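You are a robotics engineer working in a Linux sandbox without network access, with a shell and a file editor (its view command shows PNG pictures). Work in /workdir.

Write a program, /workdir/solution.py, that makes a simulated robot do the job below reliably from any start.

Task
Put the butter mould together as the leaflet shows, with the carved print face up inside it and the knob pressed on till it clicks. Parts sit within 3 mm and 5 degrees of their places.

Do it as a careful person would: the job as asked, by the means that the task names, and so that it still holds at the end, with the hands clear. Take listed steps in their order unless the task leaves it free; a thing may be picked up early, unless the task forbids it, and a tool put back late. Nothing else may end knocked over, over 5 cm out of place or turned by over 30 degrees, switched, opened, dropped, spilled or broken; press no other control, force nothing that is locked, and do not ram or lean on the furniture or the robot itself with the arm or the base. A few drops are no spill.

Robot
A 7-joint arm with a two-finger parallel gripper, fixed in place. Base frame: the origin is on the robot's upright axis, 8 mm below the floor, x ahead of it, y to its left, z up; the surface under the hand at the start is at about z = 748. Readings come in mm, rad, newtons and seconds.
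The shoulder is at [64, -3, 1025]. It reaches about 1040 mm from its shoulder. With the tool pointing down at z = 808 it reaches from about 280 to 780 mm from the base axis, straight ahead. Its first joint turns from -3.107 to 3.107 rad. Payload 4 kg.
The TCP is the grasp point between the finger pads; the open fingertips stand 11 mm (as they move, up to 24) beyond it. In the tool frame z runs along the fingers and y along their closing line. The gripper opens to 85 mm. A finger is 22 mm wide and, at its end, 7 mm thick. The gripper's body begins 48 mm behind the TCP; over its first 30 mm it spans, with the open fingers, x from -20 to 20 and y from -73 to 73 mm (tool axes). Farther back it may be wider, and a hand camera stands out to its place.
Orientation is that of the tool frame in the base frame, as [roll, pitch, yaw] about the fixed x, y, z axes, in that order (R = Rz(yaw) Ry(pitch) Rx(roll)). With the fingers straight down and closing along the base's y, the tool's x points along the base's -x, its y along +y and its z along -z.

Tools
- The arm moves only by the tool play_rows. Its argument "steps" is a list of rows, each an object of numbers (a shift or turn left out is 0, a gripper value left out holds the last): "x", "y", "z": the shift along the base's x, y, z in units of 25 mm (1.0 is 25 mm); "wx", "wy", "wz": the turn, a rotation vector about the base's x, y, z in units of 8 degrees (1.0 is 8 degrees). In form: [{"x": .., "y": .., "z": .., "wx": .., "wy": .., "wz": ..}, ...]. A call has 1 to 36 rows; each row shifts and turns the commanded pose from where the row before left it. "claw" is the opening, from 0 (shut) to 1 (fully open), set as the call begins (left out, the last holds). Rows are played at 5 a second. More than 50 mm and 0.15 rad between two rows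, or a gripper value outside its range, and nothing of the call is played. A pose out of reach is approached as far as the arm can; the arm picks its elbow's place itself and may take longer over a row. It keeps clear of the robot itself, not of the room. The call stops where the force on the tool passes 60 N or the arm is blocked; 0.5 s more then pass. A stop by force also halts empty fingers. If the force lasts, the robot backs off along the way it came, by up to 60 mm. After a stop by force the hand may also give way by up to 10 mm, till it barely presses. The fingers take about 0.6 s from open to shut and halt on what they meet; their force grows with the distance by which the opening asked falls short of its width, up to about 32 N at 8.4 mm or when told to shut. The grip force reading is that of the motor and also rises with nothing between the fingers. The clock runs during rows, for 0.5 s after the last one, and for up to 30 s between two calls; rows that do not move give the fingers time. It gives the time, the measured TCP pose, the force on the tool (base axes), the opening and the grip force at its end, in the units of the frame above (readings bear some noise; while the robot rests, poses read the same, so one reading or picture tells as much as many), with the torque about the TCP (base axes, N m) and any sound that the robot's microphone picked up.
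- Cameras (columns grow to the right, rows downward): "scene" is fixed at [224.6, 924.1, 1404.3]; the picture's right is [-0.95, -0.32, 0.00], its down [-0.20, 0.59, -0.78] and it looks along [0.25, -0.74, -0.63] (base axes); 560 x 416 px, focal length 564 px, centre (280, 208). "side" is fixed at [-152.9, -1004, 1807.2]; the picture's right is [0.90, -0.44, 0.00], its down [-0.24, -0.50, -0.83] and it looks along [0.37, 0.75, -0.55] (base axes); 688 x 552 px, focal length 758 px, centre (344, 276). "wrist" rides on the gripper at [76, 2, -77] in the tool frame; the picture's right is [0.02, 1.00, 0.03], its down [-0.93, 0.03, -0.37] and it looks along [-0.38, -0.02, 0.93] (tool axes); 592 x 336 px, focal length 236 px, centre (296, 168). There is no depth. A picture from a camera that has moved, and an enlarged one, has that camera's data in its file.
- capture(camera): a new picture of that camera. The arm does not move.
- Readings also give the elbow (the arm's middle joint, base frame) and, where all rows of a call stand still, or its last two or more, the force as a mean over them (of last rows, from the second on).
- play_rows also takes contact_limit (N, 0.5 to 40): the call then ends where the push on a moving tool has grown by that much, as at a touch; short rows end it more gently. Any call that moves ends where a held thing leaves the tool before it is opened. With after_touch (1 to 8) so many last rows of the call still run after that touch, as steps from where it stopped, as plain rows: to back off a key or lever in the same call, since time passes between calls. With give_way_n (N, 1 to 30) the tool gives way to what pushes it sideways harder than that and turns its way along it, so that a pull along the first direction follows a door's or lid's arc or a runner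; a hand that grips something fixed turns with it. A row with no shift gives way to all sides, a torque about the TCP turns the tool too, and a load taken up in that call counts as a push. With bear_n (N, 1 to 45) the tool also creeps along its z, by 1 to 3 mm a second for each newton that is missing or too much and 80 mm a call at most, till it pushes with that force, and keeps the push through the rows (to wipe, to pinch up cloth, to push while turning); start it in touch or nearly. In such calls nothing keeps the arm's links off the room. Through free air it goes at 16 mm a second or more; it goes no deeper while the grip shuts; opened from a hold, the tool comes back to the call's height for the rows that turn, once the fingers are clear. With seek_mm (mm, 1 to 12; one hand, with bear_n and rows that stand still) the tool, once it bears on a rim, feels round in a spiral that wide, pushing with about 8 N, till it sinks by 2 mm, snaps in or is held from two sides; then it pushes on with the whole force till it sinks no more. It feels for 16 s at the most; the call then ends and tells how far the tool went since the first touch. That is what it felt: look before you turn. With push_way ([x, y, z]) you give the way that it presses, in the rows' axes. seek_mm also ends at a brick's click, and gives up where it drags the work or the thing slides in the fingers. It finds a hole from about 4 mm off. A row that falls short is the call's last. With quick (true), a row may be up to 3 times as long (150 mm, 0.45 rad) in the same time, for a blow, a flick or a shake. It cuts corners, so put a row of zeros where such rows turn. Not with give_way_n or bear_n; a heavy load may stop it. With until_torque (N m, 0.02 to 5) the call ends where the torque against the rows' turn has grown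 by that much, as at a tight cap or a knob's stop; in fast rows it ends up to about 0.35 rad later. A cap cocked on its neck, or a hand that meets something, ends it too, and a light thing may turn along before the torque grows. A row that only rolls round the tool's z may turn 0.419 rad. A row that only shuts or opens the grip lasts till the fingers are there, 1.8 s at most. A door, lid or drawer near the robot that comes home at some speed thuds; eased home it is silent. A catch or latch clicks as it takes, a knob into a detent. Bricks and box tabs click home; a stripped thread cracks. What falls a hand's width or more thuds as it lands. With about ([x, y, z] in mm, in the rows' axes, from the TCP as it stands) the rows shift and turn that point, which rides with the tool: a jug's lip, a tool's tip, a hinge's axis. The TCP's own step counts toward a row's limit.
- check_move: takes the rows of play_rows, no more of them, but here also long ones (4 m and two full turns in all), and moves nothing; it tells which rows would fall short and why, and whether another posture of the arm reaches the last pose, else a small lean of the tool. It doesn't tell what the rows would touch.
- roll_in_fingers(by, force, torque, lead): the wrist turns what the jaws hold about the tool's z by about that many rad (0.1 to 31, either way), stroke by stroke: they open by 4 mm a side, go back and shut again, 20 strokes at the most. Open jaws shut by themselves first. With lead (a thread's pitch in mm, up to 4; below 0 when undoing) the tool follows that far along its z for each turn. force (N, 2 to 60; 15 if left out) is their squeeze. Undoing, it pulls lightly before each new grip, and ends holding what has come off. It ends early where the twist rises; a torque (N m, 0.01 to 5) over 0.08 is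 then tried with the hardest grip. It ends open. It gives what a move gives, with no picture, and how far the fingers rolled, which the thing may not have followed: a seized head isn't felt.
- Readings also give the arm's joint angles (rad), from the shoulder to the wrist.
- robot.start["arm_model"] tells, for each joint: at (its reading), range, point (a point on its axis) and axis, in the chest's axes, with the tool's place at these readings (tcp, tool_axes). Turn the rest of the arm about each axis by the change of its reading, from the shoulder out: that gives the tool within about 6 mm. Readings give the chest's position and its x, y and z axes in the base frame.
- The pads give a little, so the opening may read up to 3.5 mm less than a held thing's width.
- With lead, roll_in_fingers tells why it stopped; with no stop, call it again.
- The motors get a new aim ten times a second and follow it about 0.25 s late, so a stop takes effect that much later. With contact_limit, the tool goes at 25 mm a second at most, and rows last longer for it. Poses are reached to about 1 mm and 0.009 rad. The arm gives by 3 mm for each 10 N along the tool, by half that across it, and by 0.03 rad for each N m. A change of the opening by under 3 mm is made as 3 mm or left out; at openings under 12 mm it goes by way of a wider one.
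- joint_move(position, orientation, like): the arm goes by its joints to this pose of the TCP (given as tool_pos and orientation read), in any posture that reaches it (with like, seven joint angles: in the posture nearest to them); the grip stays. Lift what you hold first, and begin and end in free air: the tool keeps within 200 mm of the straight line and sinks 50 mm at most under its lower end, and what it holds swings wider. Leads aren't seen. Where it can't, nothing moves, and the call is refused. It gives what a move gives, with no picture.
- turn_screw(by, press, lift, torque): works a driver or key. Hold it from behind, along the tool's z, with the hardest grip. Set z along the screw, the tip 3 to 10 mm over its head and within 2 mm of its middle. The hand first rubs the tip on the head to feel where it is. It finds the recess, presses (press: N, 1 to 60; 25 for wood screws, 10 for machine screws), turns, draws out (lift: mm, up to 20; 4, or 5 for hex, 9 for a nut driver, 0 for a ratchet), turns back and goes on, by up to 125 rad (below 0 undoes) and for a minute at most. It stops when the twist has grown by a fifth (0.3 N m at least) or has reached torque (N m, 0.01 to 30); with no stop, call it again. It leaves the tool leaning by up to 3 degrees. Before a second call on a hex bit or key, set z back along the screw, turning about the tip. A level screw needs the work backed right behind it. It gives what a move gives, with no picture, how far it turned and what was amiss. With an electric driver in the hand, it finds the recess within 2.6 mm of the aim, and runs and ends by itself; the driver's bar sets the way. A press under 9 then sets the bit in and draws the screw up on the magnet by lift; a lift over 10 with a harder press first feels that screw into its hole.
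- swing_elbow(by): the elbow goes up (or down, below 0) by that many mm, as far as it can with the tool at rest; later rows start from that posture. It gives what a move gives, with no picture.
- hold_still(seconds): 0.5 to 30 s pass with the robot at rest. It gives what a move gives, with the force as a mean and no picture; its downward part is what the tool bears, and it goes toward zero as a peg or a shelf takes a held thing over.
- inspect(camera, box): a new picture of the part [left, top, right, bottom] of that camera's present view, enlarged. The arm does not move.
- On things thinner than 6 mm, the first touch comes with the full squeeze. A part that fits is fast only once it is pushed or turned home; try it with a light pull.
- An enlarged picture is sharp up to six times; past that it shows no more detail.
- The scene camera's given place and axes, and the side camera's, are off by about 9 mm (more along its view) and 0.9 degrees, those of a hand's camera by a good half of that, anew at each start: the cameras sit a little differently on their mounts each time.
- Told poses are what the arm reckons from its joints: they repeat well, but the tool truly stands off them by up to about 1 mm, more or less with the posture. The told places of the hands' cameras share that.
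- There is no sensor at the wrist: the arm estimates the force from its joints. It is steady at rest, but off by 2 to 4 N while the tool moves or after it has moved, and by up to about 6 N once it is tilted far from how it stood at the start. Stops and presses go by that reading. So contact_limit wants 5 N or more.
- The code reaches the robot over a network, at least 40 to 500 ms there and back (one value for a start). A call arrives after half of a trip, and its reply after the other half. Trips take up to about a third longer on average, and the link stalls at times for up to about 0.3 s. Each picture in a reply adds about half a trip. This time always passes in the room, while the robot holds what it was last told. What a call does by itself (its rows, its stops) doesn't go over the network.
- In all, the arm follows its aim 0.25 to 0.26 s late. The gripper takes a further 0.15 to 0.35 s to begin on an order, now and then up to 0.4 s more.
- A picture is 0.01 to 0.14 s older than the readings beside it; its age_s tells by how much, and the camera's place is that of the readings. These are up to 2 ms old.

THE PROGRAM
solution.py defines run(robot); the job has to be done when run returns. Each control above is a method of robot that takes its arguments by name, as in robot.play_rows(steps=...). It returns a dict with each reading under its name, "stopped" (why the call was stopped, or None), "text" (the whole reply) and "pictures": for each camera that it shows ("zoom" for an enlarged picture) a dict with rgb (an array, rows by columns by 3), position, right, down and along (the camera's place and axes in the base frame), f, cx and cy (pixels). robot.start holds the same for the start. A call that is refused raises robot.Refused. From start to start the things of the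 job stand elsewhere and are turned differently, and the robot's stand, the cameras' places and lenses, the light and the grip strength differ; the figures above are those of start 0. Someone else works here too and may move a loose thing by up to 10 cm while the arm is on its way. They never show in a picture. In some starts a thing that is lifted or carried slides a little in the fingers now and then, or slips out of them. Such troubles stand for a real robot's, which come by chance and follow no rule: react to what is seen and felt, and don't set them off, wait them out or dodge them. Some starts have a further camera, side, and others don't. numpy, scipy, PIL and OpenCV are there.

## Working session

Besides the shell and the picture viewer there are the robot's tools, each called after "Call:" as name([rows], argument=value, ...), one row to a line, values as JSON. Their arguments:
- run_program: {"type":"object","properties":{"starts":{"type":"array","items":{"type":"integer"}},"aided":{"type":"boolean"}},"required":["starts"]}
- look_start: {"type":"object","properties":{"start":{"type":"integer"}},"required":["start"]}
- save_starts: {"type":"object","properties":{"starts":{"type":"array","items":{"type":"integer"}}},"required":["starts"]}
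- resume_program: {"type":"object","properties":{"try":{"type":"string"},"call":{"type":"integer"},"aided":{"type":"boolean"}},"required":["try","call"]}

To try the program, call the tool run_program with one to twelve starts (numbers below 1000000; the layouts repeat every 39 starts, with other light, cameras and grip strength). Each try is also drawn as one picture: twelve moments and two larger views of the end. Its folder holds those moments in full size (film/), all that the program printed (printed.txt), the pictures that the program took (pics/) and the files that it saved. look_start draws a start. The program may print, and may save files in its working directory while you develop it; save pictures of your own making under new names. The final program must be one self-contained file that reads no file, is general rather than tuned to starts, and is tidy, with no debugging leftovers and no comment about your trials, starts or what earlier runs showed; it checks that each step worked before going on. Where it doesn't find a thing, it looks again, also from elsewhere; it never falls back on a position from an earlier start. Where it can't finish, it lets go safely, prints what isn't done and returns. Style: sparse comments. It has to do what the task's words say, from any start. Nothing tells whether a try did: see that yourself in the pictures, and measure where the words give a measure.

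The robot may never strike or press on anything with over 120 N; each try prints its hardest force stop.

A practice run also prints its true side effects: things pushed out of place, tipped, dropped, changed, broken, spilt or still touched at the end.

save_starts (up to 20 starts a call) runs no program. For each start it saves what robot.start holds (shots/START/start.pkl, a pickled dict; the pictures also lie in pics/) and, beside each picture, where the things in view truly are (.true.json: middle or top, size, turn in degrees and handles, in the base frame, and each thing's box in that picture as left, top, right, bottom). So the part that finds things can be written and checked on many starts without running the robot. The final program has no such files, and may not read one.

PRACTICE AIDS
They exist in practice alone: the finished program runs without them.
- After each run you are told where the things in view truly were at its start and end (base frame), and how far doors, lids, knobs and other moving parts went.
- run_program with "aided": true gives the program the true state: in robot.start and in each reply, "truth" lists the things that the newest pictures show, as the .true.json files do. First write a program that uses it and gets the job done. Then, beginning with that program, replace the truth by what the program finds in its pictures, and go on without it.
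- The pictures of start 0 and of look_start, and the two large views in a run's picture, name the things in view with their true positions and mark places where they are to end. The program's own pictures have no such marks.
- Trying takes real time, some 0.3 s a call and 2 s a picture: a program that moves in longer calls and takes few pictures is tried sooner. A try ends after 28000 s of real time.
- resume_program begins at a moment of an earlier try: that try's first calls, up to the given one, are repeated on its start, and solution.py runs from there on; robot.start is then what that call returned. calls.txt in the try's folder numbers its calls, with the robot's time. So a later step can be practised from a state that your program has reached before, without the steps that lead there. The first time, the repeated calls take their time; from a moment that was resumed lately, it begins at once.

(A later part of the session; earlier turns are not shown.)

View /workdir/runs/004_start1/pics/001_zoom.png

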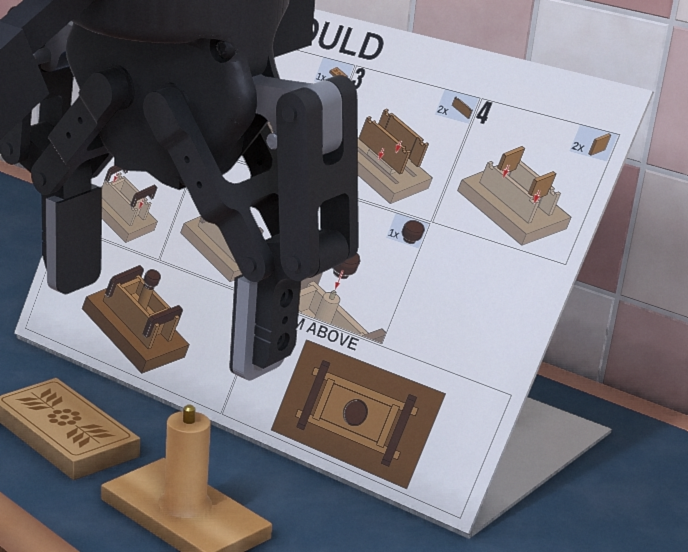

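View /workdir/runs/004_start1/film.png

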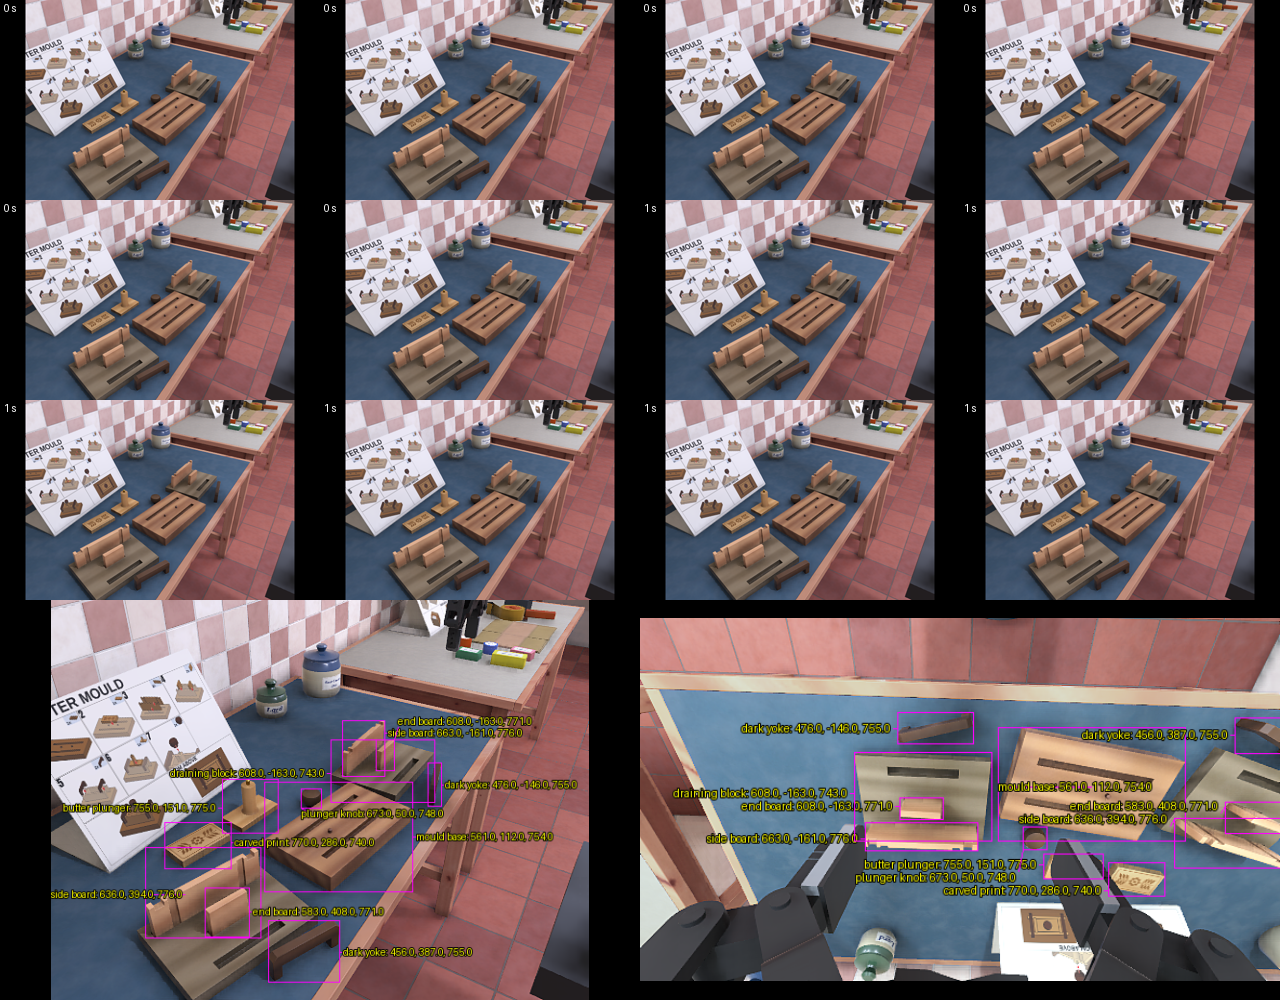

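```bash
cd /workdir; cat > solution.py <<'E'
import numpy as np
from scipy.spatial.transform import Rotation as Rot
class A:
    def __init__(s, robot):
        s.r=robot; s.last=robot.start
        s.p=np.array(s.last['tool_pos']); s.R=Rot.from_euler('xyz',s.last['orientation'])
    def go(s,p,R=None,**kw):
        p=np.array(p,float); R=R if R is not None else s.R
        d=p-s.p; w=(R*s.R.inv()).as_rotvec()
        n=int(max(1,np.ceil(np.linalg.norm(d)/40),np.ceil(np.linalg.norm(w)/0.13)))
        row=dict(zip(['x','y','z','wx','wy','wz'],map(float,np.r_[d/25/n,np.degrees(w)/8/n])))
        s.last=s.r.play_rows(steps=[row]*n+[{}],**kw); s.p=p; s.R=R
        print(s.last['text'], list(s.last), list(s.last['pictures']))
def down(yaw=0,pitch=0):
    return Rot.from_euler('z',yaw,degrees=True)*Rot.from_euler('y',-pitch,degrees=True)*Rot.from_euler('y',180,degrees=True)
def run(robot):
    a=A(robot)
    a.go([400,-100,1085],down())
    robot.inspect(camera="side", box=[330, 50, 620, 300])
    a.go([560,190,1080],down(0,50))
    robot.capture(camera="wrist")
    robot.inspect(camera="wrist", box=[180,20,420,156])
    a.go([700,190,1020],down(0,50))
    robot.capture(camera="wrist")
    robot.inspect(camera="wrist", box=[150,0,450,170])
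    a.go([560,112,900],down(0,0))
    robot.capture(camera="wrist")
    robot.inspect(camera="wrist", box=[150,50,450,220])
    a.go([650,-160,900],down(0,0))
    robot.capture(camera="wrist")
    robot.inspect(camera="wrist", box=[150,50,450,220])
    a.go([560,-160,860],down(0,25))
    robot.capture(camera="wrist")
    robot.inspect(camera="wrist", box=[150,50,450,220])
E
```

```text
(no output)
```

Call:
run_program(starts=[1])

```text
start 1: the program ran to its end; ended at 16 s after 17 calls; force stops 0; side effects: none; picture: runs/005_start1/film.png
truly, at the start (base frame, mm): mould base middle [561.0, 112.0, 754.0], turned 84.0 degrees; carved print middle [770.0, 286.0, 740.0], turned 81.0 degrees; side board middle [636.0, 394.0, 776.0], turned 76.0 degrees; end board middle [583.0, 408.0, 771.0], turned 75.0 degrees; dark yoke middle [456.0, 387.0, 755.0], turned 69.0 degrees; side board middle [663.0, -161.0, 776.0], turned -88.0 degrees; end board middle [608.0, -163.0, 771.0], turned -90.0 degrees; dark yoke middle [476.0, -146.0, 755.0], turned -73.0 degrees; butter plunger middle [755.0, 151.0, 775.0], turned 86.0 degrees; plunger knob middle [673.0, 50.0, 748.0], turned 77.0 degrees; draining block middle [608.0, -163.0, 743.0], turned -88.0 degrees
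truly, at the end (base frame, mm): mould base middle [561.0, 112.0, 754.0], turned 84.0 degrees; carved print middle [770.0, 286.0, 740.0], turned 81.0 degrees; side board middle [636.0, 394.0, 776.0], turned 76.0 degrees; end board middle [583.0, 408.0, 771.0], turned 75.0 degrees; dark yoke middle [456.0, 387.0, 755.0], turned 69.0 degrees; side board middle [663.0, -161.0, 776.0], turned -88.0 degrees; end board middle [608.0, -163.0, 771.0], turned -90.0 degrees; dark yoke middle [476.0, -146.0, 755.0], turned -73.0 degrees; butter plunger middle [755.0, 151.0, 775.0], turned 86.0 degrees; plunger knob middle [673.0, 50.0, 748.0], turned 77.0 degrees; draining block middle [608.0, -163.0, 743.0], turned -88.0 degrees
ng: 85.1
grip_force: 0.1
joint angles: [1.241, 0.932, 1.515, 1.749, -1.494, 0.674, -2.398]
elbow: [182.0, 320.2, 1269.9]
joints allow a turn about the tool's z of: [0.524, -6.283]
chest position: [-0.1, -0.1, 1024.8]
chest axes: [[1.0, -0.0001, 0.0], [0.0001, 1.0, 0.0], [0.0, 0.0, 1.0]] ['stopped', 'text', 'time_s', 'tool_pos', 'orientation', 'wrist_force', 'wrist_torque', 'opening', 'grip_force', 'joint angles', 'elbow', "joints allow a turn about the tool's z of", 'chest position', 'chest axes', 'pictures'] []
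time_s: 10.7
tool_pos: [560.4, 112.2, 900.1]
orientation: [-3.138, 0.0, -3.14]
wrist_force: [-1.6, 0.3, 0.0]
wrist_torque: [0.33, -0.4, 0.09]
opening: 85.1
grip_force: 0.1
joint angles: [0.885, 0.96, 1.353, 1.52, -0.939, 1.421, -2.625]
elbow: [287.8, 263.1, 1260.9]
joints allow a turn about the tool's z of: [0.524, -6.283]
chest position: [-0.1, -0.1, 1024.8]
chest axes: [[1.0, 0.0, 0.0], [0.0, 1.0, 0.0], [0.0, 0.0, 1.0]] ['stopped', 'text', 'time_s', 'tool_pos', 'orientation', 'wrist_force', 'wrist_torque', 'opening', 'grip_force', 'joint angles', 'elbow', "joints allow a turn about the tool's z of", 'chest position', 'chest axes', 'pictures'] []
time_s: 13.6
tool_pos: [650.1, -159.9, 899.9]
orientation: [-3.138, 0.0, -3.14]
wrist_force: [-1.0, 0.5, 0.4]
wrist_torque: [0.24, -0.14, 0.21]
opening: 85.1
grip_force: 0.2
joint angles: [0.194, 1.068, 1.239, 1.08, -0.976, 1.543, -2.347]
elbow: [426.1, 62.1, 1221.9]
joints allow a turn about the tool's z of: [0.698, -6.283]
chest position: [-0.1, -0.1, 1024.8]
chest axes: [[1.0, -0.0001, 0.0], [0.0001, 1.0, 0.0], [0.0, 0.0, 1.0]] ['stopped', 'text', 'time_s', 'tool_pos', 'orientation', 'wrist_force', 'wrist_torque', 'opening', 'grip_force', 'joint angles', 'elbow', "joints allow a turn about the tool's z of", 'chest position', 'chest axes', 'pictures'] []
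time_s: 15.6
tool_pos: [559.8, -159.6, 860.1]
orientation: [-3.14, 0.44, -3.141]
wrist_force: [-1.2, -0.2, 2.3]
wrist_torque: [0.29, -0.04, 0.24]
opening: 85.1
grip_force: 0.2
joint angles: [0.291, 0.744, 1.075, 1.991, -1.391, 0.855, -1.562]
elbow: [339.0, 75.0, 1331.1]
joints allow a turn about the tool's z of: [1.396, -6.283]
chest position: [-0.1, -0.1, 1024.8]
chest axes: [[1.0, 0.0, 0.0], [0.0, 1.0, 0.0], [0.0, 0.0, 1.0]] ['stopped', 'text', 'time_s', 'tool_pos', 'orientation', 'wrist_force', 'wrist_torque', 'opening', 'grip_force', 'joint angles', 'elbow', "joints allow a turn about the tool's z of", 'chest position', 'chest axes', 'pictures'] []
```

```bash
cd /workdir; ls runs/005_start1/pics/*.png; head -30 runs/005_start1/printed.txt | cut -c1-200
```

```text
runs/005_start1/pics/000_scene.png
runs/005_start1/pics/000_side.png
runs/005_start1/pics/000_wrist.png
runs/005_start1/pics/002_zoom.png
runs/005_start1/pics/005_wrist.png
runs/005_start1/pics/006_zoom.png
runs/005_start1/pics/008_wrist.png
runs/005_start1/pics/009_zoom.png
runs/005_start1/pics/011_wrist.png
runs/005_start1/pics/012_zoom.png
runs/005_start1/pics/015_wrist.png
runs/005_start1/pics/016_zoom.png
runs/005_start1/pics/018_wrist.png
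runs/005_start1/pics/019_zoom.png
time_s: 1.2
tool_pos: [400.1, -99.6, 1084.9]
orientation: [3.141, 0.004, -3.141]
wrist_force: [0.6, 0.7, 0.6]
wrist_torque: [0.12, -0.07, 0.15]
opening: 85.1
grip_force: 0.0
joint angles: [0.162, 0.099, 0.508, 1.639, -0.049, 1.414, -2.791]
elbow: [105.1, 0.9, 1442.9]
joints allow a turn about the tool's z of: [0.175, -5.934]
chest position: [-0.1, -0.1, 1024.8]
chest axes: [[1.0, 0.0, 0.0], [0.0, 1.0, 0.0], [0.0, 0.0, 1.0]] ['stopped', 'text', 'time_s', 'tool_pos', 'orientation', 'wrist_force', 'wrist_torque', 'opening', 'grip_force', 'joint angles', 'elbow'
time_s: 6.5
tool_pos: [559.4, 190.5, 1079.5]
orientation: [-3.135, 0.873, -3.135]
wrist_force: [-2.1, -1.7, -1.6]
wrist_torque: [0.4, -0.49, -0.08]
opening: 85.1
grip_force: 0.1
joint angles: [1.7, 0.822, 1.901, 2.012, -1.248, 0.721, -2.494]
elbow: [33.1, 312.0, 1307.2]
joints allow a turn about the tool's z of: [0.524, -6.283]
chest position: [-0.1, -0.1, 1024.8]
chest axes: [[1.0, 0.0, 0.0], [0.0, 1.0, 0.0], [0.0, 0.0, 1.0]] ['stopped', 'text', 'time_s', 'tool_pos', 'orientation', 'wrist_force', 'wrist_torque', 'opening', 'grip_force', 'joint angles', 'elbow'
time_s: 8.3
tool_pos: [700.5, 189.6, 1018.9]
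orientation: [-3.135, 0.871, -3.137]
wrist_force: [-3.2, -0.9, 1.6]
wrist_torque: [0.28, -0.18, 0.13]
opening: 85.1
```

View /workdir/runs/005_start1/pics/001_zoom.png

```text
The path /workdir/runs/005_start1/pics/001_zoom.png does not exist. Please provide a valid path.
```

View /workdir/runs/005_start1/pics/002_zoom.png

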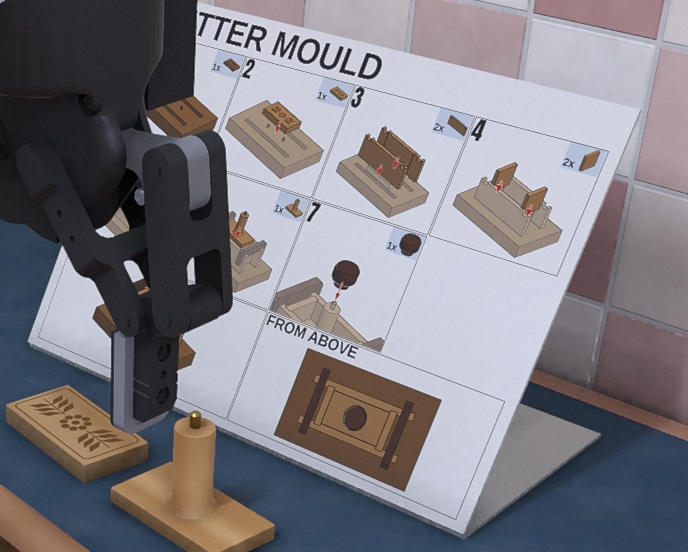

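```bash
cd /workdir; cat > mont.py <<'E'
import sys
from PIL import Image, ImageDraw
def mont(files,out,cols=2,scale=1.0,label=True):
    ims=[Image.open(f).convert('RGB') if isinstance(f,str) else Image.fromarray(f) for f in files]
    if scale!=1: ims=[i.resize((int(i.width*scale),int(i.height*scale)),Image.LANCZOS) for i in ims]
    w=max(i.width for i in ims);h=max(i.height for i in ims)
    rows=(len(ims)+cols-1)//cols
    M=Image.new('RGB',(w*cols,h*rows))
    for k,i in enumerate(ims):
        M.paste(i,((k%cols)*w,(k//cols)*h))
        if label and isinstance(files[k],str): ImageDraw.Draw(M).text(((k%cols)*w+2,(k//cols)*h+2),files[k][-34:],fill=(255,255,0))
    M.save(out)
if __name__=='__main__':
    mont(sys.argv[4:],sys.argv[1],int(sys.argv[2]),float(sys.argv[3]))
E
cd runs/005_start1/pics; python3 /workdir/mont.py /tmp/m.png 2 1 005_wrist.png 006_zoom.png 008_wrist.png 009_zoom.png; python3 /workdir/mont.py /tmp/m2.png 2 1 011_wrist.png 012_zoom.png 015_wrist.png 016_zoom.png 018_wrist.png 019_zoom.png; cat 011_wrist.json 012_zoom.json
```

```text
{"position": [483.3, 115.4, 978.4], "right": [-0.0738, 0.9969, -0.0279], "down": [0.8831, 0.0783, 0.4627], "along": [0.4634, 0.0095, -0.8861], "f": 245.6, "cx": 296.0, "cy": 168.0, "age_s": 0.029}{"position": [483.3, 115.5, 978.4], "right": [-0.0738, 0.9969, -0.0279], "down": [0.8831, 0.0783, 0.4627], "along": [0.4634, 0.0096, -0.8861], "f": 484.7, "cx": 288.1, "cy": 233.1, "age_s": 0.048}
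```

View /tmp/m.png

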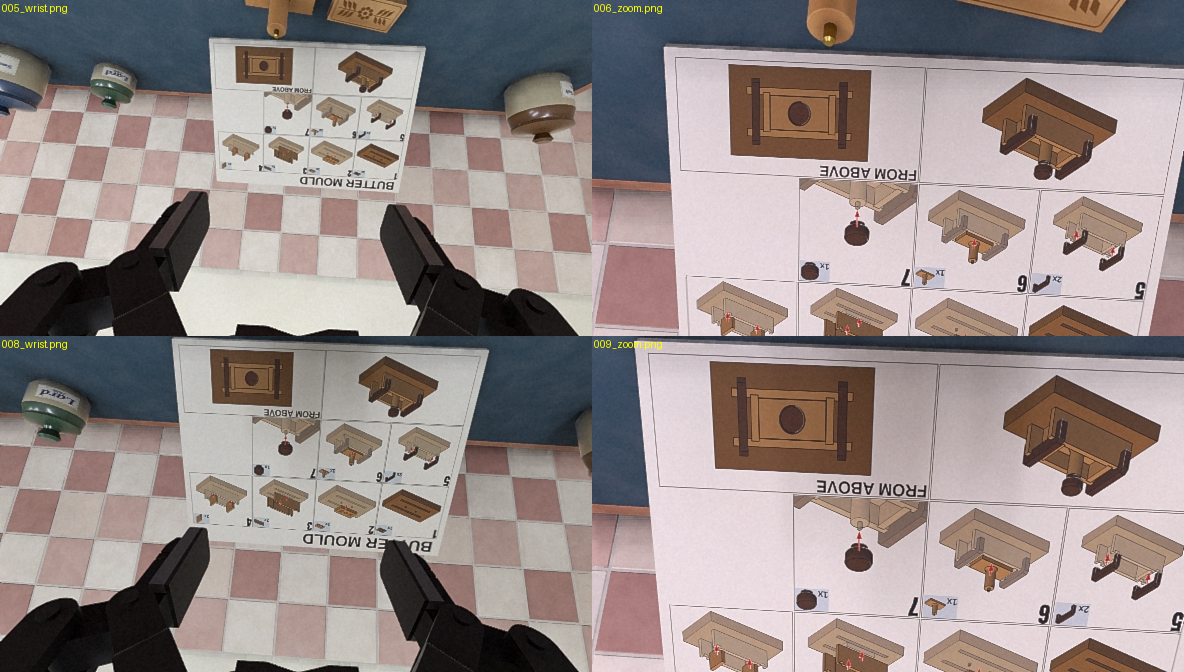

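View /tmp/m2.png

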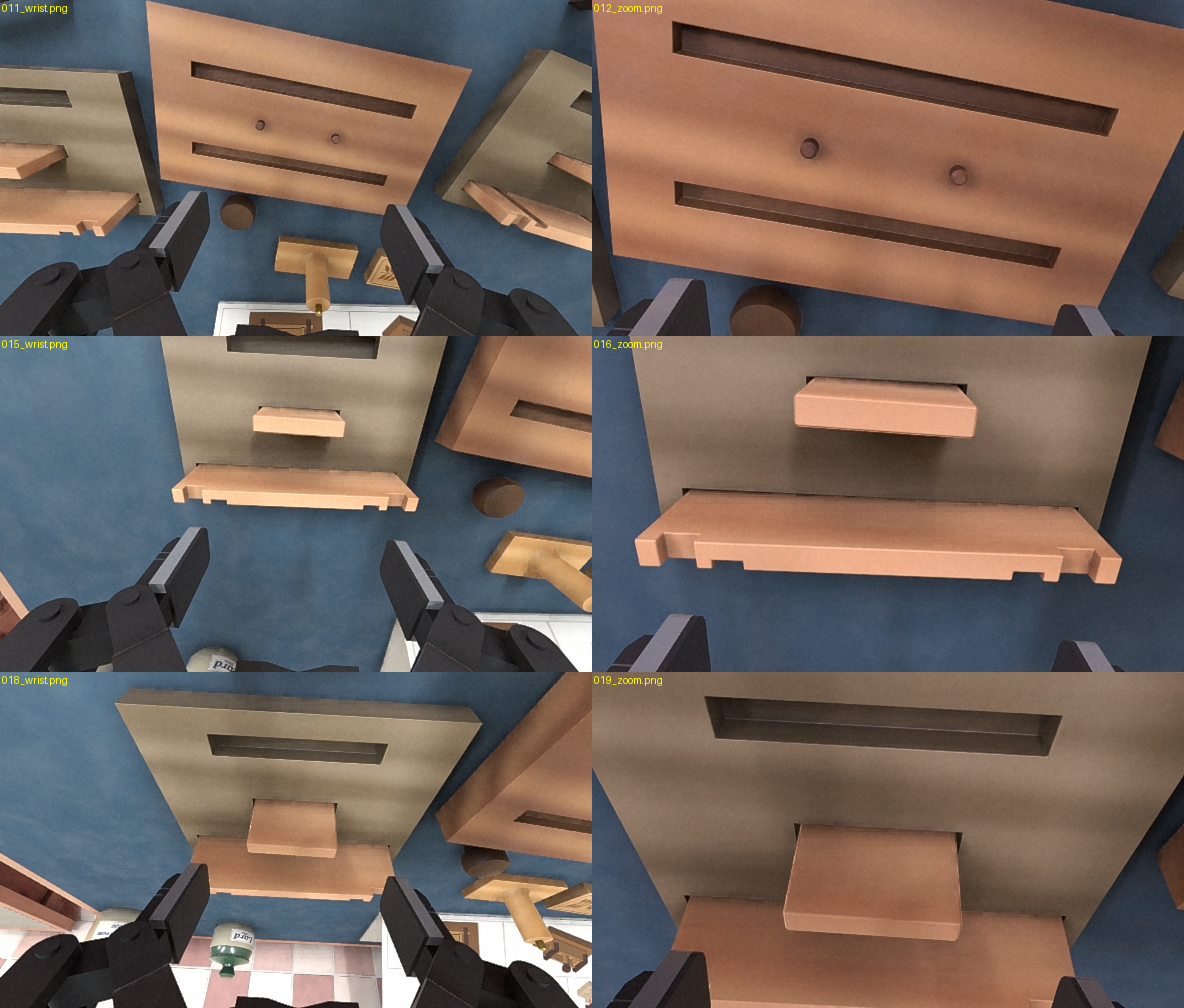

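Call:
save_starts(starts=[39,40,42,56,75,78,95,114,134,153,1000,1001,1002,1003,50000,50001,50002,900000,900001,900002])

```text
shots/39: start.pkl, pics/000_scene.true.json, pics/000_wrist.true.json, pics/000_side.true.json
shots/40: start.pkl, pics/000_scene.true.json, pics/000_wrist.true.json, pics/000_side.true.json
shots/42: start.pkl, pics/000_scene.true.json, pics/000_wrist.true.json, pics/000_side.true.json
shots/56: start.pkl, pics/000_scene.true.json, pics/000_wrist.true.json, pics/000_side.true.json
shots/75: start.pkl, pics/000_scene.true.json, pics/000_wrist.true.json, pics/000_side.true.json
shots/78: start.pkl, pics/000_scene.true.json, pics/000_wrist.true.json, pics/000_side.true.json
shots/95: start.pkl, pics/000_scene.true.json, pics/000_wrist.true.json, pics/000_side.true.json
shots/114: start.pkl, pics/000_scene.true.json, pics/000_wrist.true.json, pics/000_side.true.json
shots/134: start.pkl, pics/000_scene.true.json, pics/000_wrist.true.json, pics/000_side.true.json
shots/153: start.pkl, pics/000_scene.true.json, pics/000_wrist.true.json, pics/000_side.true.json
shots/1000: start.pkl, pics/000_scene.true.json, pics/000_wrist.true.json, pics/000_side.true.json
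shots/1001: start.pkl, pics/000_scene.true.json, pics/000_wrist.true.json, pics/000_side.true.json
shots/1002: start.pkl, pics/000_scene.true.json, pics/000_wrist.true.json, pics/000_side.true.json
shots/1003: start.pkl, pics/000_scene.true.json, pics/000_wrist.true.json, pics/000_side.true.json
shots/50000: start.pkl, pics/000_scene.true.json, pics/000_wrist.true.json, pics/000_side.true.json
shots/50001: start.pkl, pics/000_scene.true.json, pics/000_wrist.true.json, pics/000_side.true.json
shots/50002: start.pkl, pics/000_scene.true.json, pics/000_wrist.true.json, pics/000_side.true.json
shots/900000: start.pkl, pics/000_scene.true.json, pics/000_wrist.true.json, pics/000_side.true.json
shots/900001: start.pkl, pics/000_scene.true.json, pics/000_wrist.true.json, pics/000_side.true.json
shots/900002: start.pkl, pics/000_scene.true.json, pics/000_wrist.true.json, pics/000_side.true.json
```

```bash
cd /workdir; cat > truth.py <<'E'
import json,pickle,os
def things(s):
    T={}
    for c in ['scene','wrist','side']:
        try:
            for t in json.load(open(f'/workdir/shots/{s}/pics/000_{c}.true.json'))['things']:
                T[(t['name'],tuple(t['centre']))]=t
        except FileNotFoundError: pass
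    return [T[k] for k in sorted(T)]
def start(s): return pickle.load(open(f'/workdir/shots/{s}/start.pkl','rb'))
E
python3 - <<'E'
from truth import *
for s in [0,39,78,1,40,17,56,95,134,36,75,114,153,1000,1000%39,900000,900000%39]:
    d=start(s)
    print(s,list(d['pictures']),d['tool_pos'],' | '.join('%s %d,%d,%d y%d t%d'%(t['name'].split()[-1][:4] if 'board' not in t['name'] else t['name'][:4],*t['centre'],t['yaw'],t['tilt']) for t in things(s) if t['name'] in('dark yoke','side board','carved print','mould base')))
E
```

```text
0 ['scene', 'wrist', 'side'] [450.0, -26.1, 1084.0] prin 686,369,756 y127 t0 | yoke 390,458,771 y99 t0 | yoke 492,144,771 y-11 t0 | base 458,288,770 y7 t0 | side 522,-85,792 y-87 t0 | side 571,528,792 y98 t0
39 ['scene', 'wrist', 'side'] [236.5, 355.8, 1082.3] prin 686,369,756 y127 t0 | yoke 390,458,771 y99 t0 | yoke 492,144,771 y-11 t0 | base 458,288,770 y7 t0 | side 522,-85,792 y-87 t0 | side 571,528,792 y98 t0
78 ['scene', 'wrist', 'side'] [457.0, 49.6, 1050.3] prin 686,369,756 y127 t0 | yoke 389,458,771 y99 t0 | yoke 491,144,771 y-11 t0 | base 458,288,770 y7 t0 | side 522,-85,792 y-87 t0 | side 571,528,792 y98 t0
1 ['scene', 'wrist', 'side'] [454.7, -105.5, 1085.0] prin 770,286,740 y81 t0 | yoke 456,387,755 y69 t0 | yoke 476,-146,755 y-73 t0 | base 561,112,754 y84 t0 | side 636,394,776 y76 t0 | side 663,-161,776 y-88 t0
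40 ['scene', 'wrist', 'side'] [483.7, -16.4, 1031.6] prin 770,286,740 y81 t0 | yoke 456,387,755 y69 t0 | yoke 476,-146,755 y-73 t0 | base 561,112,754 y84 t0 | side 636,394,776 y76 t0 | side 663,-161,776 y-88 t0
17 ['scene', 'wrist', 'side'] [436.3, 145.7, 1057.4] prin 647,200,755 y85 t0 | yoke 308,-110,754 y99 t90 | yoke 568,338,771 y-88 t0 | base 439,158,769 y-73 t0 | side 452,474,791 y97 t0 | side 486,-145,791 y-90 t0
56 ['scene', 'wrist', 'side'] [203.9, 374.1, 1102.5] prin 647,200,755 y85 t0 | yoke 308,-110,754 y99 t90 | yoke 568,338,771 y-88 t0 | base 438,158,769 y-73 t0 | side 452,474,791 y97 t0 | side 486,-145,791 y-90 t0
95 ['scene', 'wrist', 'side'] [452.3, 81.5, 1106.9] prin 647,200,755 y85 t0 | yoke 308,-110,754 y99 t90 | yoke 568,338,771 y-88 t0 | base 439,158,769 y-73 t0 | side 452,474,791 y97 t0 | side 486,-145,791 y-90 t0
134 ['scene', 'wrist', 'side'] [321.2, 328.6, 1049.5] prin 647,200,755 y85 t0 | yoke 308,-110,754 y99 t90 | yoke 568,338,771 y-88 t0 | base 439,158,769 y-73 t0 | side 452,474,791 y97 t0 | side 486,-145,791 y-90 t0
36 ['scene', 'wrist', 'side'] [458.5, -32.7, 1031.2] prin 698,90,756 y-108 t0 | yoke 359,-291,755 y102 t90 | yoke 458,339,780 y65 t0 | base 516,18,770 y-75 t0 | side 524,-265,792 y-77 t0 | side 558,292,792 y65 t0
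75 ['scene', 'wrist', 'side'] [522.9, 146.9, 1083.5] prin 698,91,756 y-108 t0 | yoke 359,-291,755 y102 t90 | yoke 458,339,780 y65 t0 | base 516,18,770 y-75 t0 | side 524,-265,792 y-77 t0 | side 558,292,792 y65 t0
114 ['scene', 'wrist', 'side'] [460.7, -288.5, 1015.5] prin 698,91,756 y-108 t0 | yoke 359,-291,755 y102 t90 | yoke 458,339,780 y65 t0 | base 516,18,770 y-75 t0 | side 524,-265,792 y-77 t0 | side 558,292,792 y65 t0
153 ['scene', 'wrist', 'side'] [459.6, -18.7, 1064.8] prin 698,91,756 y-108 t0 | yoke 359,-291,755 y102 t90 | yoke 458,339,780 y65 t0 | base 516,18,770 y-75 t0 | side 524,-265,792 y-77 t0 | side 558,292,792 y65 t0
1000 ['scene', 'wrist', 'side'] [427.8, 168.6, 1089.9] prin 678,138,755 y-77 t0 | yoke 319,-117,770 y-69 t0 | yoke 350,235,770 y-81 t0 | base 481,88,769 y-81 t0 | side 508,-228,791 y-84 t0 | side 573,388,791 y86 t0
25 ['scene', 'wrist', 'side'] [541.5, 54.8, 1004.0] prin 678,138,755 y-77 t0 | yoke 319,-117,770 y-69 t0 | yoke 350,235,770 y-81 t0 | base 481,88,769 y-81 t0 | side 508,-228,791 y-84 t0 | side 573,388,791 y86 t0
900000 ['scene', 'wrist', 'side'] [520.1, -158.3, 1005.4] prin 698,91,756 y-108 t0 | yoke 359,-291,755 y102 t90 | yoke 458,339,780 y65 t0 | base 516,18,770 y-75 t0 | side 524,-265,792 y-77 t0 | side 558,292,792 y65 t0
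36 ['scene', 'wrist', 'side'] [458.5, -32.7, 1031.2] prin 698,90,756 y-108 t0 | yoke 359,-291,755 y102 t90 | yoke 458,339,780 y65 t0 | base 516,18,770 y-75 t0 | side 524,-265,792 y-77 t0 | side 558,292,792 y65 t0
```

```bash
cd /workdir; python3 - <<'E'
from truth import *
from PIL import Image
import numpy as np
for name,out in [('carved print','p'),('plunger knob','k')]:
    M=Image.new('RGB',(1300,3*2*75))
    M=Image.new('RGB',(1300,600))
    for s in range(39):
        d=start(s); 
        best=[]
        for c in ['scene','wrist','side']:
            for t in json.load(open(f'shots/{s}/pics/000_{c}.true.json'))['things']:
                if t['name']==name:
                    b=t['box']; best.append(((b[2]-b[0])*(b[3]-b[1]),c,b))
        best.sort(reverse=True)
        for j,(a,c,b) in enumerate(best[:2]):
            cx,cy=(b[0]+b[2])/2,(b[1]+b[3])/2; r=max(b[2]-b[0],b[3]-b[1])*0.6
            im=Image.fromarray(d['pictures'][c]['rgb']).crop((int(cx-r),int(cy-r),int(cx+r),int(cy+r))).resize((100,100),Image.BICUBIC)
            M.paste(im,((s%13)*100,(s//13)*200+j*100))
    M.save(f'/tmp/{out}.png')
E
```

```text
Traceback (most recent call last):
  File "<stdin>", line 13, in <module>
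KeyError: 'box'
```

View /tmp/p.png

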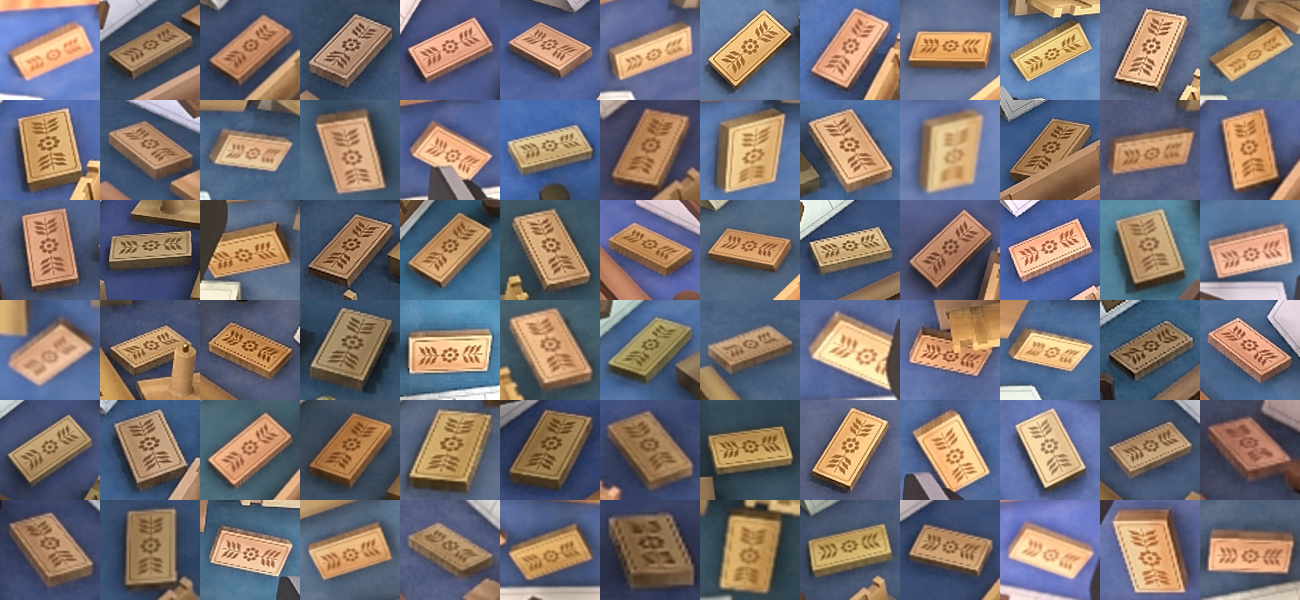

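View /tmp/k.png

```text
The path /tmp/k.png does not exist. Please provide a valid path.
```

```bash
cd /workdir; python3 - <<'E'
from truth import *
from mont import mont
mont([start(s)['pictures']['scene']['rgb'] for s in [3,9,10,12,14,16,17,19,20,30,36,37]],'/tmp/m.png',4,0.7)
for s in range(0,39,3):
    d=start(s)
    print(s,{k:(v['rgb'].shape,v['f'],list(v['position'].round())) for k,v in d['pictures'].items() if k!='side'}.__repr__().replace('np.float64',''))
E
```

```text
0 {'scene': ((416, 560, 3), 564.4, [(225.0), (924.0), (1404.0)]), 'wrist': ((336, 592, 3), 235.5, [(373.0), (-23.0), (1160.0)])}
3 {'scene': ((416, 560, 3), 566.5, [(50.0), (-351.0), (1522.0)]), 'wrist': ((336, 592, 3), 245.4, [(290.0), (282.0), (1086.0)])}
6 {'scene': ((416, 560, 3), 436.5, [(74.0), (633.0), (1561.0)]), 'wrist': ((336, 592, 3), 253.8, [(364.0), (-118.0), (1122.0)])}
9 {'scene': ((416, 560, 3), 571.5, [(-95.0), (-1157.0), (1880.0)]), 'wrist': ((336, 592, 3), 235.7, [(400.0), (-162.0), (1118.0)])}
12 {'scene': ((416, 560, 3), 396.7, [(263.0), (629.0), (1647.0)]), 'wrist': ((336, 592, 3), 238.2, [(368.0), (-126.0), (1128.0)])}
15 {'scene': ((416, 560, 3), 506.6, [(100.0), (-481.0), (1518.0)]), 'wrist': ((336, 592, 3), 238.9, [(262.0), (309.0), (1069.0)])}
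18 {'scene': ((416, 560, 3), 423.8, [(313.0), (-405.0), (1511.0)]), 'wrist': ((336, 592, 3), 248.8, [(177.0), (384.0), (1108.0)])}
21 {'scene': ((416, 560, 3), 571.5, [(-214.0), (1011.0), (2117.0)]), 'wrist': ((336, 592, 3), 242.8, [(430.0), (-74.0), (1124.0)])}
24 {'scene': ((416, 560, 3), 571.5, [(-137.0), (796.0), (1734.0)]), 'wrist': ((336, 592, 3), 241.2, [(345.0), (-192.0), (1164.0)])}
27 {'scene': ((416, 560, 3), 483.8, [(221.0), (796.0), (1396.0)]), 'wrist': ((336, 592, 3), 228.0, [(396.0), (-255.0), (1108.0)])}
30 {'scene': ((416, 560, 3), 491.5, [(383.0), (826.0), (1384.0)]), 'wrist': ((336, 592, 3), 224.9, [(188.0), (388.0), (1148.0)])}
33 {'scene': ((416, 560, 3), 571.5, [(-31.0), (-701.0), (2258.0)]), 'wrist': ((336, 592, 3), 214.8, [(276.0), (268.0), (1176.0)])}
36 {'scene': ((416, 560, 3), 512.4, [(134.0), (667.0), (1453.0)]), 'wrist': ((336, 592, 3), 249.2, [(374.0), (-37.0), (1108.0)])}
```

View /tmp/m.png

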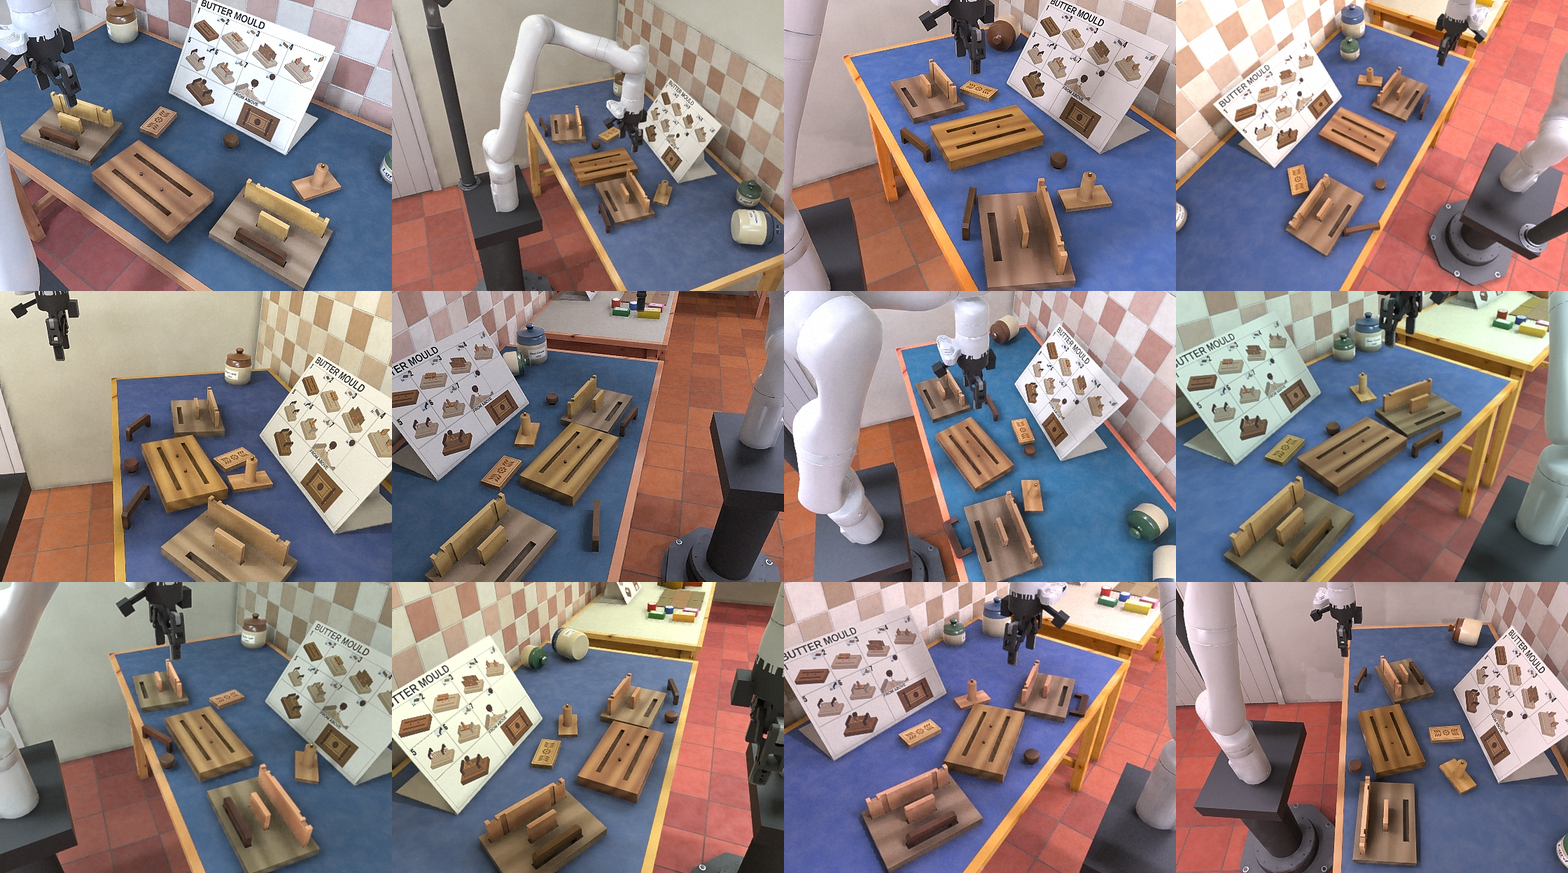

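```bash
mkdir -p /workdir/dev; cd /workdir; mv mont.py truth.py dev/; cat > dev/base0.py <<'E'
import numpy as np, pickle
from scipy.spatial.transform import Rotation as Rot
def rv(v): return Rot.from_rotvec(v).as_matrix()
def rz(a): return rv([0,0,a])
def down(yaw=0,pitch=0,roll=0):
    return rz(np.radians(yaw))@rv([0,-np.radians(pitch),0])@rv([np.radians(roll),0,0])@np.diag([-1.,1,-1])
class A:
    def __init__(s, robot):
        s.r=robot; s.last=robot.start; s.m=robot.start['arm_model']; s.sync()
        w=robot.start['pictures']['wrist']
        s.cp=s.R.T@(w['position']-s.p); s.cR=s.R.T@np.c_[w['right'],w['down'],w['along']]; s.f=w['f']
    def sync(s):
        s.p=np.array(s.last['tool_pos']); s.R=Rot.from_euler('xyz',s.last['orientation']).as_matrix()
    def say(s,tag=''):
        l=s.last; print(tag,l['time_s'],l['tool_pos'],l['orientation'],'F',l['wrist_force'],'T',l['wrist_torque'],'op',l['opening'],l['grip_force'],'q',l['joint angles'],l['stopped'],l.get('sound',''))
    def jm(s,p,R):
        q1=np.arctan2(p[1],p[0]-60); psi=np.arctan2(-R[1,0],-R[0,0])
        q7=(psi-q1+np.pi+np.pi)%(2*np.pi)-np.pi
        s.last=s.r.joint_move(position=[float(v) for v in p],orientation=[float(v) for v in Rot.from_matrix(R).as_euler('xyz')],like=[float(q1),0.5,0,1.4,0,1.2,float(np.clip(q7,-3,3))])
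        s.p=np.array(p,float); s.R=R; s.say('jm')
    def go(s,p,R=None,step=40,wait=1,**kw):
        p=np.array(p,float); R=R if R is not None else s.R
        d=p-s.p; w=Rot.from_matrix(R@s.R.T).as_rotvec()
        n=int(max(1,np.ceil(np.linalg.norm(d)/step),np.ceil(np.linalg.norm(w)/0.13)))
        row=dict(zip(['x','y','z','wx','wy','wz'],map(float,np.r_[d/25/n,np.degrees(w)/8/n])))
        s.last=s.r.play_rows(steps=[row]*n+[{}]*wait,**kw); s.p=p; s.R=R
        s.say('go')
    def aim(s,target,dist,R,row=120):
        ray=np.array([0,(row-168)/s.f,1]); ray=R@s.cR@ray/np.linalg.norm(ray)
        return np.array(target)-ray*dist-R@s.cp
    def zoom(s,target,size):
        C=s.p+s.R@s.cp; X=(s.R@s.cR).T@(np.array(target)-C)
        u,v=296+s.f*X[0]/X[2],168+s.f*X[1]/X[2]; w=max(50,min(296,s.f*size/X[2]/2)); h=w*336/592
        u=np.clip(u,w,592-w); v=np.clip(v,h,336-h)
        return s.r.inspect(camera='wrist',box=[int(round(x)) for x in(u-w,v-h,u+w,v+h)])
E
cat dev/base0.py > solution.py; cat >> solution.py <<'E'
def run(robot):
    a=A(robot)
    def shot(t,dist,yaw,pitch,sizes,jm=False):
        R=down(yaw,pitch); p=a.aim(t,dist,R)
        if jm:
            a.go(a.p*[1,1,0]+[0,0,1000]); a.jm(p*[1,1,0]+[0,0,1000],R)
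        a.go(p,R)
        for z in sizes:
            if z is None: robot.capture(camera='wrist')
            elif np.ndim(z)==0: a.zoom(t,z)
            else: a.zoom(np.add(t,z[:3]),z[3])
    # leaflet
    a.go([700,190,1020],down(0,50))
    for b in ([190,125,310,193],[290,130,410,198],[350,130,470,198],[245,78,365,146],[345,82,465,150],[195,8,315,76],[335,15,455,83]):
        robot.inspect(camera='wrist',box=b)
    B=[561,112,766]
    shot(B,230,90,0,[None,300,(0,0,0,90)],True)
    shot(B,230,180,0,[None,300,(0,0,0,90),(-27,90,0,50)])
    shot(B,230,180,25,[None,300,(0,0,0,90),(-27,90,0,50)])
    shot(B,230,270,0,[None,300])
    shot(B,230,270,25,[None,300])
    S=[663,-161,790]
    shot(S,210,180,10,[None,240,(0,70,10,80),(0,-70,10,80)],True)
    shot(S,210,130,20,[None,240,(0,70,10,80),(-55,0,0,110)])
    shot(S,210,90,0,[None,240,(-55,0,0,110)])
    Y=[476,-146,760]
    shot(Y,200,90,0,[None,150],True)
    shot(Y,200,30,25,[None,150])
    shot(Y,200,150,0,[None,150])
    P=[755,151,780]
    shot(P,230,40,10,[None,200,(0,0,32,60)],True)
    shot(P,230,90,0,[None,200,(0,0,32,60)])
    K=[673,50,750]
    shot(K,200,90,0,[None,90])
    shot(K,230,90,35,[None,90])
    C=[770,286,745]
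    shot(C,200,50,10,[None,160],True)
    shot(C,200,100,0,[None,160])
E
```

```text
(no output)
```

Call:
run_program(starts=[1])

```text
start 1: the program crashed; ended at 66 s after 75 calls; force stops 0; side effects: none; picture: runs/007_start1/film.png
truly, at the start (base frame, mm): mould base middle [561.0, 112.0, 754.0], turned 84.0 degrees; carved print middle [770.0, 286.0, 740.0], turned 81.0 degrees; side board middle [636.0, 394.0, 776.0], turned 76.0 degrees; end board middle [583.0, 408.0, 771.0], turned 75.0 degrees; dark yoke middle [456.0, 387.0, 755.0], turned 69.0 degrees; side board middle [663.0, -161.0, 776.0], turned -88.0 degrees; end board middle [608.0, -163.0, 771.0], turned -90.0 degrees; dark yoke middle [476.0, -146.0, 755.0], turned -73.0 degrees; butter plunger middle [755.0, 151.0, 775.0], turned 86.0 degrees; plunger knob middle [673.0, 50.0, 748.0], turned 77.0 degrees; draining block middle [608.0, -163.0, 743.0], turned -88.0 degrees
truly, at the end (base frame, mm): mould base middle [561.0, 112.0, 754.0], turned 84.0 degrees; carved print middle [770.0, 286.0, 740.0], turned 81.0 degrees; side board middle [636.0, 394.0, 776.0], turned 76.0 degrees; end board middle [583.0, 408.0, 771.0], turned 75.0 degrees; dark yoke middle [456.0, 387.0, 755.0], turned 69.0 degrees; side board middle [663.0, -161.0, 776.0], turned -88.0 degrees; end board middle [608.0, -163.0, 771.0], turned -90.0 degrees; dark yoke middle [476.0, -146.0, 755.0], turned -73.0 degrees; butter plunger middle [755.0, 151.0, 775.0], turned 86.0 degrees; plunger knob middle [673.0, 50.0, 748.0], turned 77.0 degrees; draining block middle [608.0, -163.0, 743.0], turned -88.0 degrees; leaflet middle [955.0, 223.0, 865.0], turned -86.0 degrees
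o 46.7 [460.0, -133.4, 874.0] [3.14, 0.002, -0.522] F [-0.3, 0.1, 0.5] T [0.28, -0.12, -0.08] op 85.1 0.1 q [-0.641, 0.525, -0.45, 1.834, 0.295, 0.85, -0.476] None 
go 48.5 [459.2, -133.4, 1000.3] [3.141, 0.002, -0.524] F [-0.7, -0.3, 0.6] T [0.35, 0.0, 0.11] op 85.1 0.0 q [-0.679, 0.356, -0.489, 1.621, 0.175, 1.21, -0.37] None 
jm 55.3 [746.3, 140.9, 999.8] [3.142, 0.169, -2.445] F [-1.6, -0.1, -0.3] T [0.38, -0.21, -0.07] op 85.1 0.1 q [0.304, 0.97, 0.613, 0.52, -0.609, 1.595, -2.464] None 
go 56.4 [746.7, 141.3, 921.3] [3.14, 0.169, -2.444] F [-0.2, -0.4, 1.5] T [0.15, -0.12, 0.09] op 85.1 0.2 q [0.353, 0.986, 0.597, 0.763, -0.607, 1.37, -2.381] None 
go 59.1 [754.9, 158.7, 921.0] [-3.126, 0.026, -1.695] F [-0.6, -0.8, 0.8] T [0.22, 0.0, 0.08] op 85.1 0.1 q [0.227, 1.262, 0.51, 0.047, -0.522, 1.817, -1.904] None 
go 61.8 [672.1, 66.7, 862.7] [-3.126, 0.026, -1.696] F [0.1, 1.9, 0.0] T [-0.07, -0.03, 0.24] op 85.1 0.0 q [0.328, 0.899, 0.511, 1.127, -0.45, 1.199, -1.522] None 
go 63.8 [672.1, -25.6, 872.5] [3.065, 0.632, -1.728] F [-0.2, -0.4, -0.3] T [0.14, -0.02, 0.02] op 85.1 0.0 q [-0.241, 1.007, 0.225, 0.995, -0.785, 1.47, -1.105] None 
go 65.6 [672.3, -25.6, 999.4] [3.067, 0.63, -1.728] F [-0.7, -0.2, -0.4] T [0.28, -0.31, 0.02] op 85.1 0.1 q [-0.255, 0.902, 0.225, 0.794, -0.764, 1.703, -1.293] None 
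Traceback (most recent call last):
  File "solution.py", line 72, in run
    shot(C,200,50,10,[None,160],True)
    ~~~~^^^^^^^^^^^^^^^^^^^^^^^^^^^^^
  File "solution.py", line 41, in shot
    a.go(a.p*[1,1,0]+[0,0,1000]); a.jm(p*[1,1,0]+[0,0,1000],R)
                                  ~~~~^^^^^^^^^^^^^^^^^^^^^^^^
  File "solution.py", line 19, in jm
    s.last=s.r.joint_move(position=[float(v) for v in p],orientation=[float(v) for v in Rot.from_matrix(R).as_euler('xyz')],like=[float(q1),0.5,0,1.4,0,1.2,float(np.clip(q7,-3,3))])
           ~~~~~~~~~~~~~~^^^^^^^^^^^^^^^^^^^^^^^^^^^^^^^^^^^^^^^^^^^^^^^^^^^^^^^^^^^^^^^^^^^^^^^^^^^^^^^^^^^^^^^^^^^^^^^^^^^^^^^^^^^^^^^^^^^^^^^^^^^^^^^^^^^^^^^^^^^^^^^^^^^^^^^^^^^^
Refused: it found no way there; nothing moved
```

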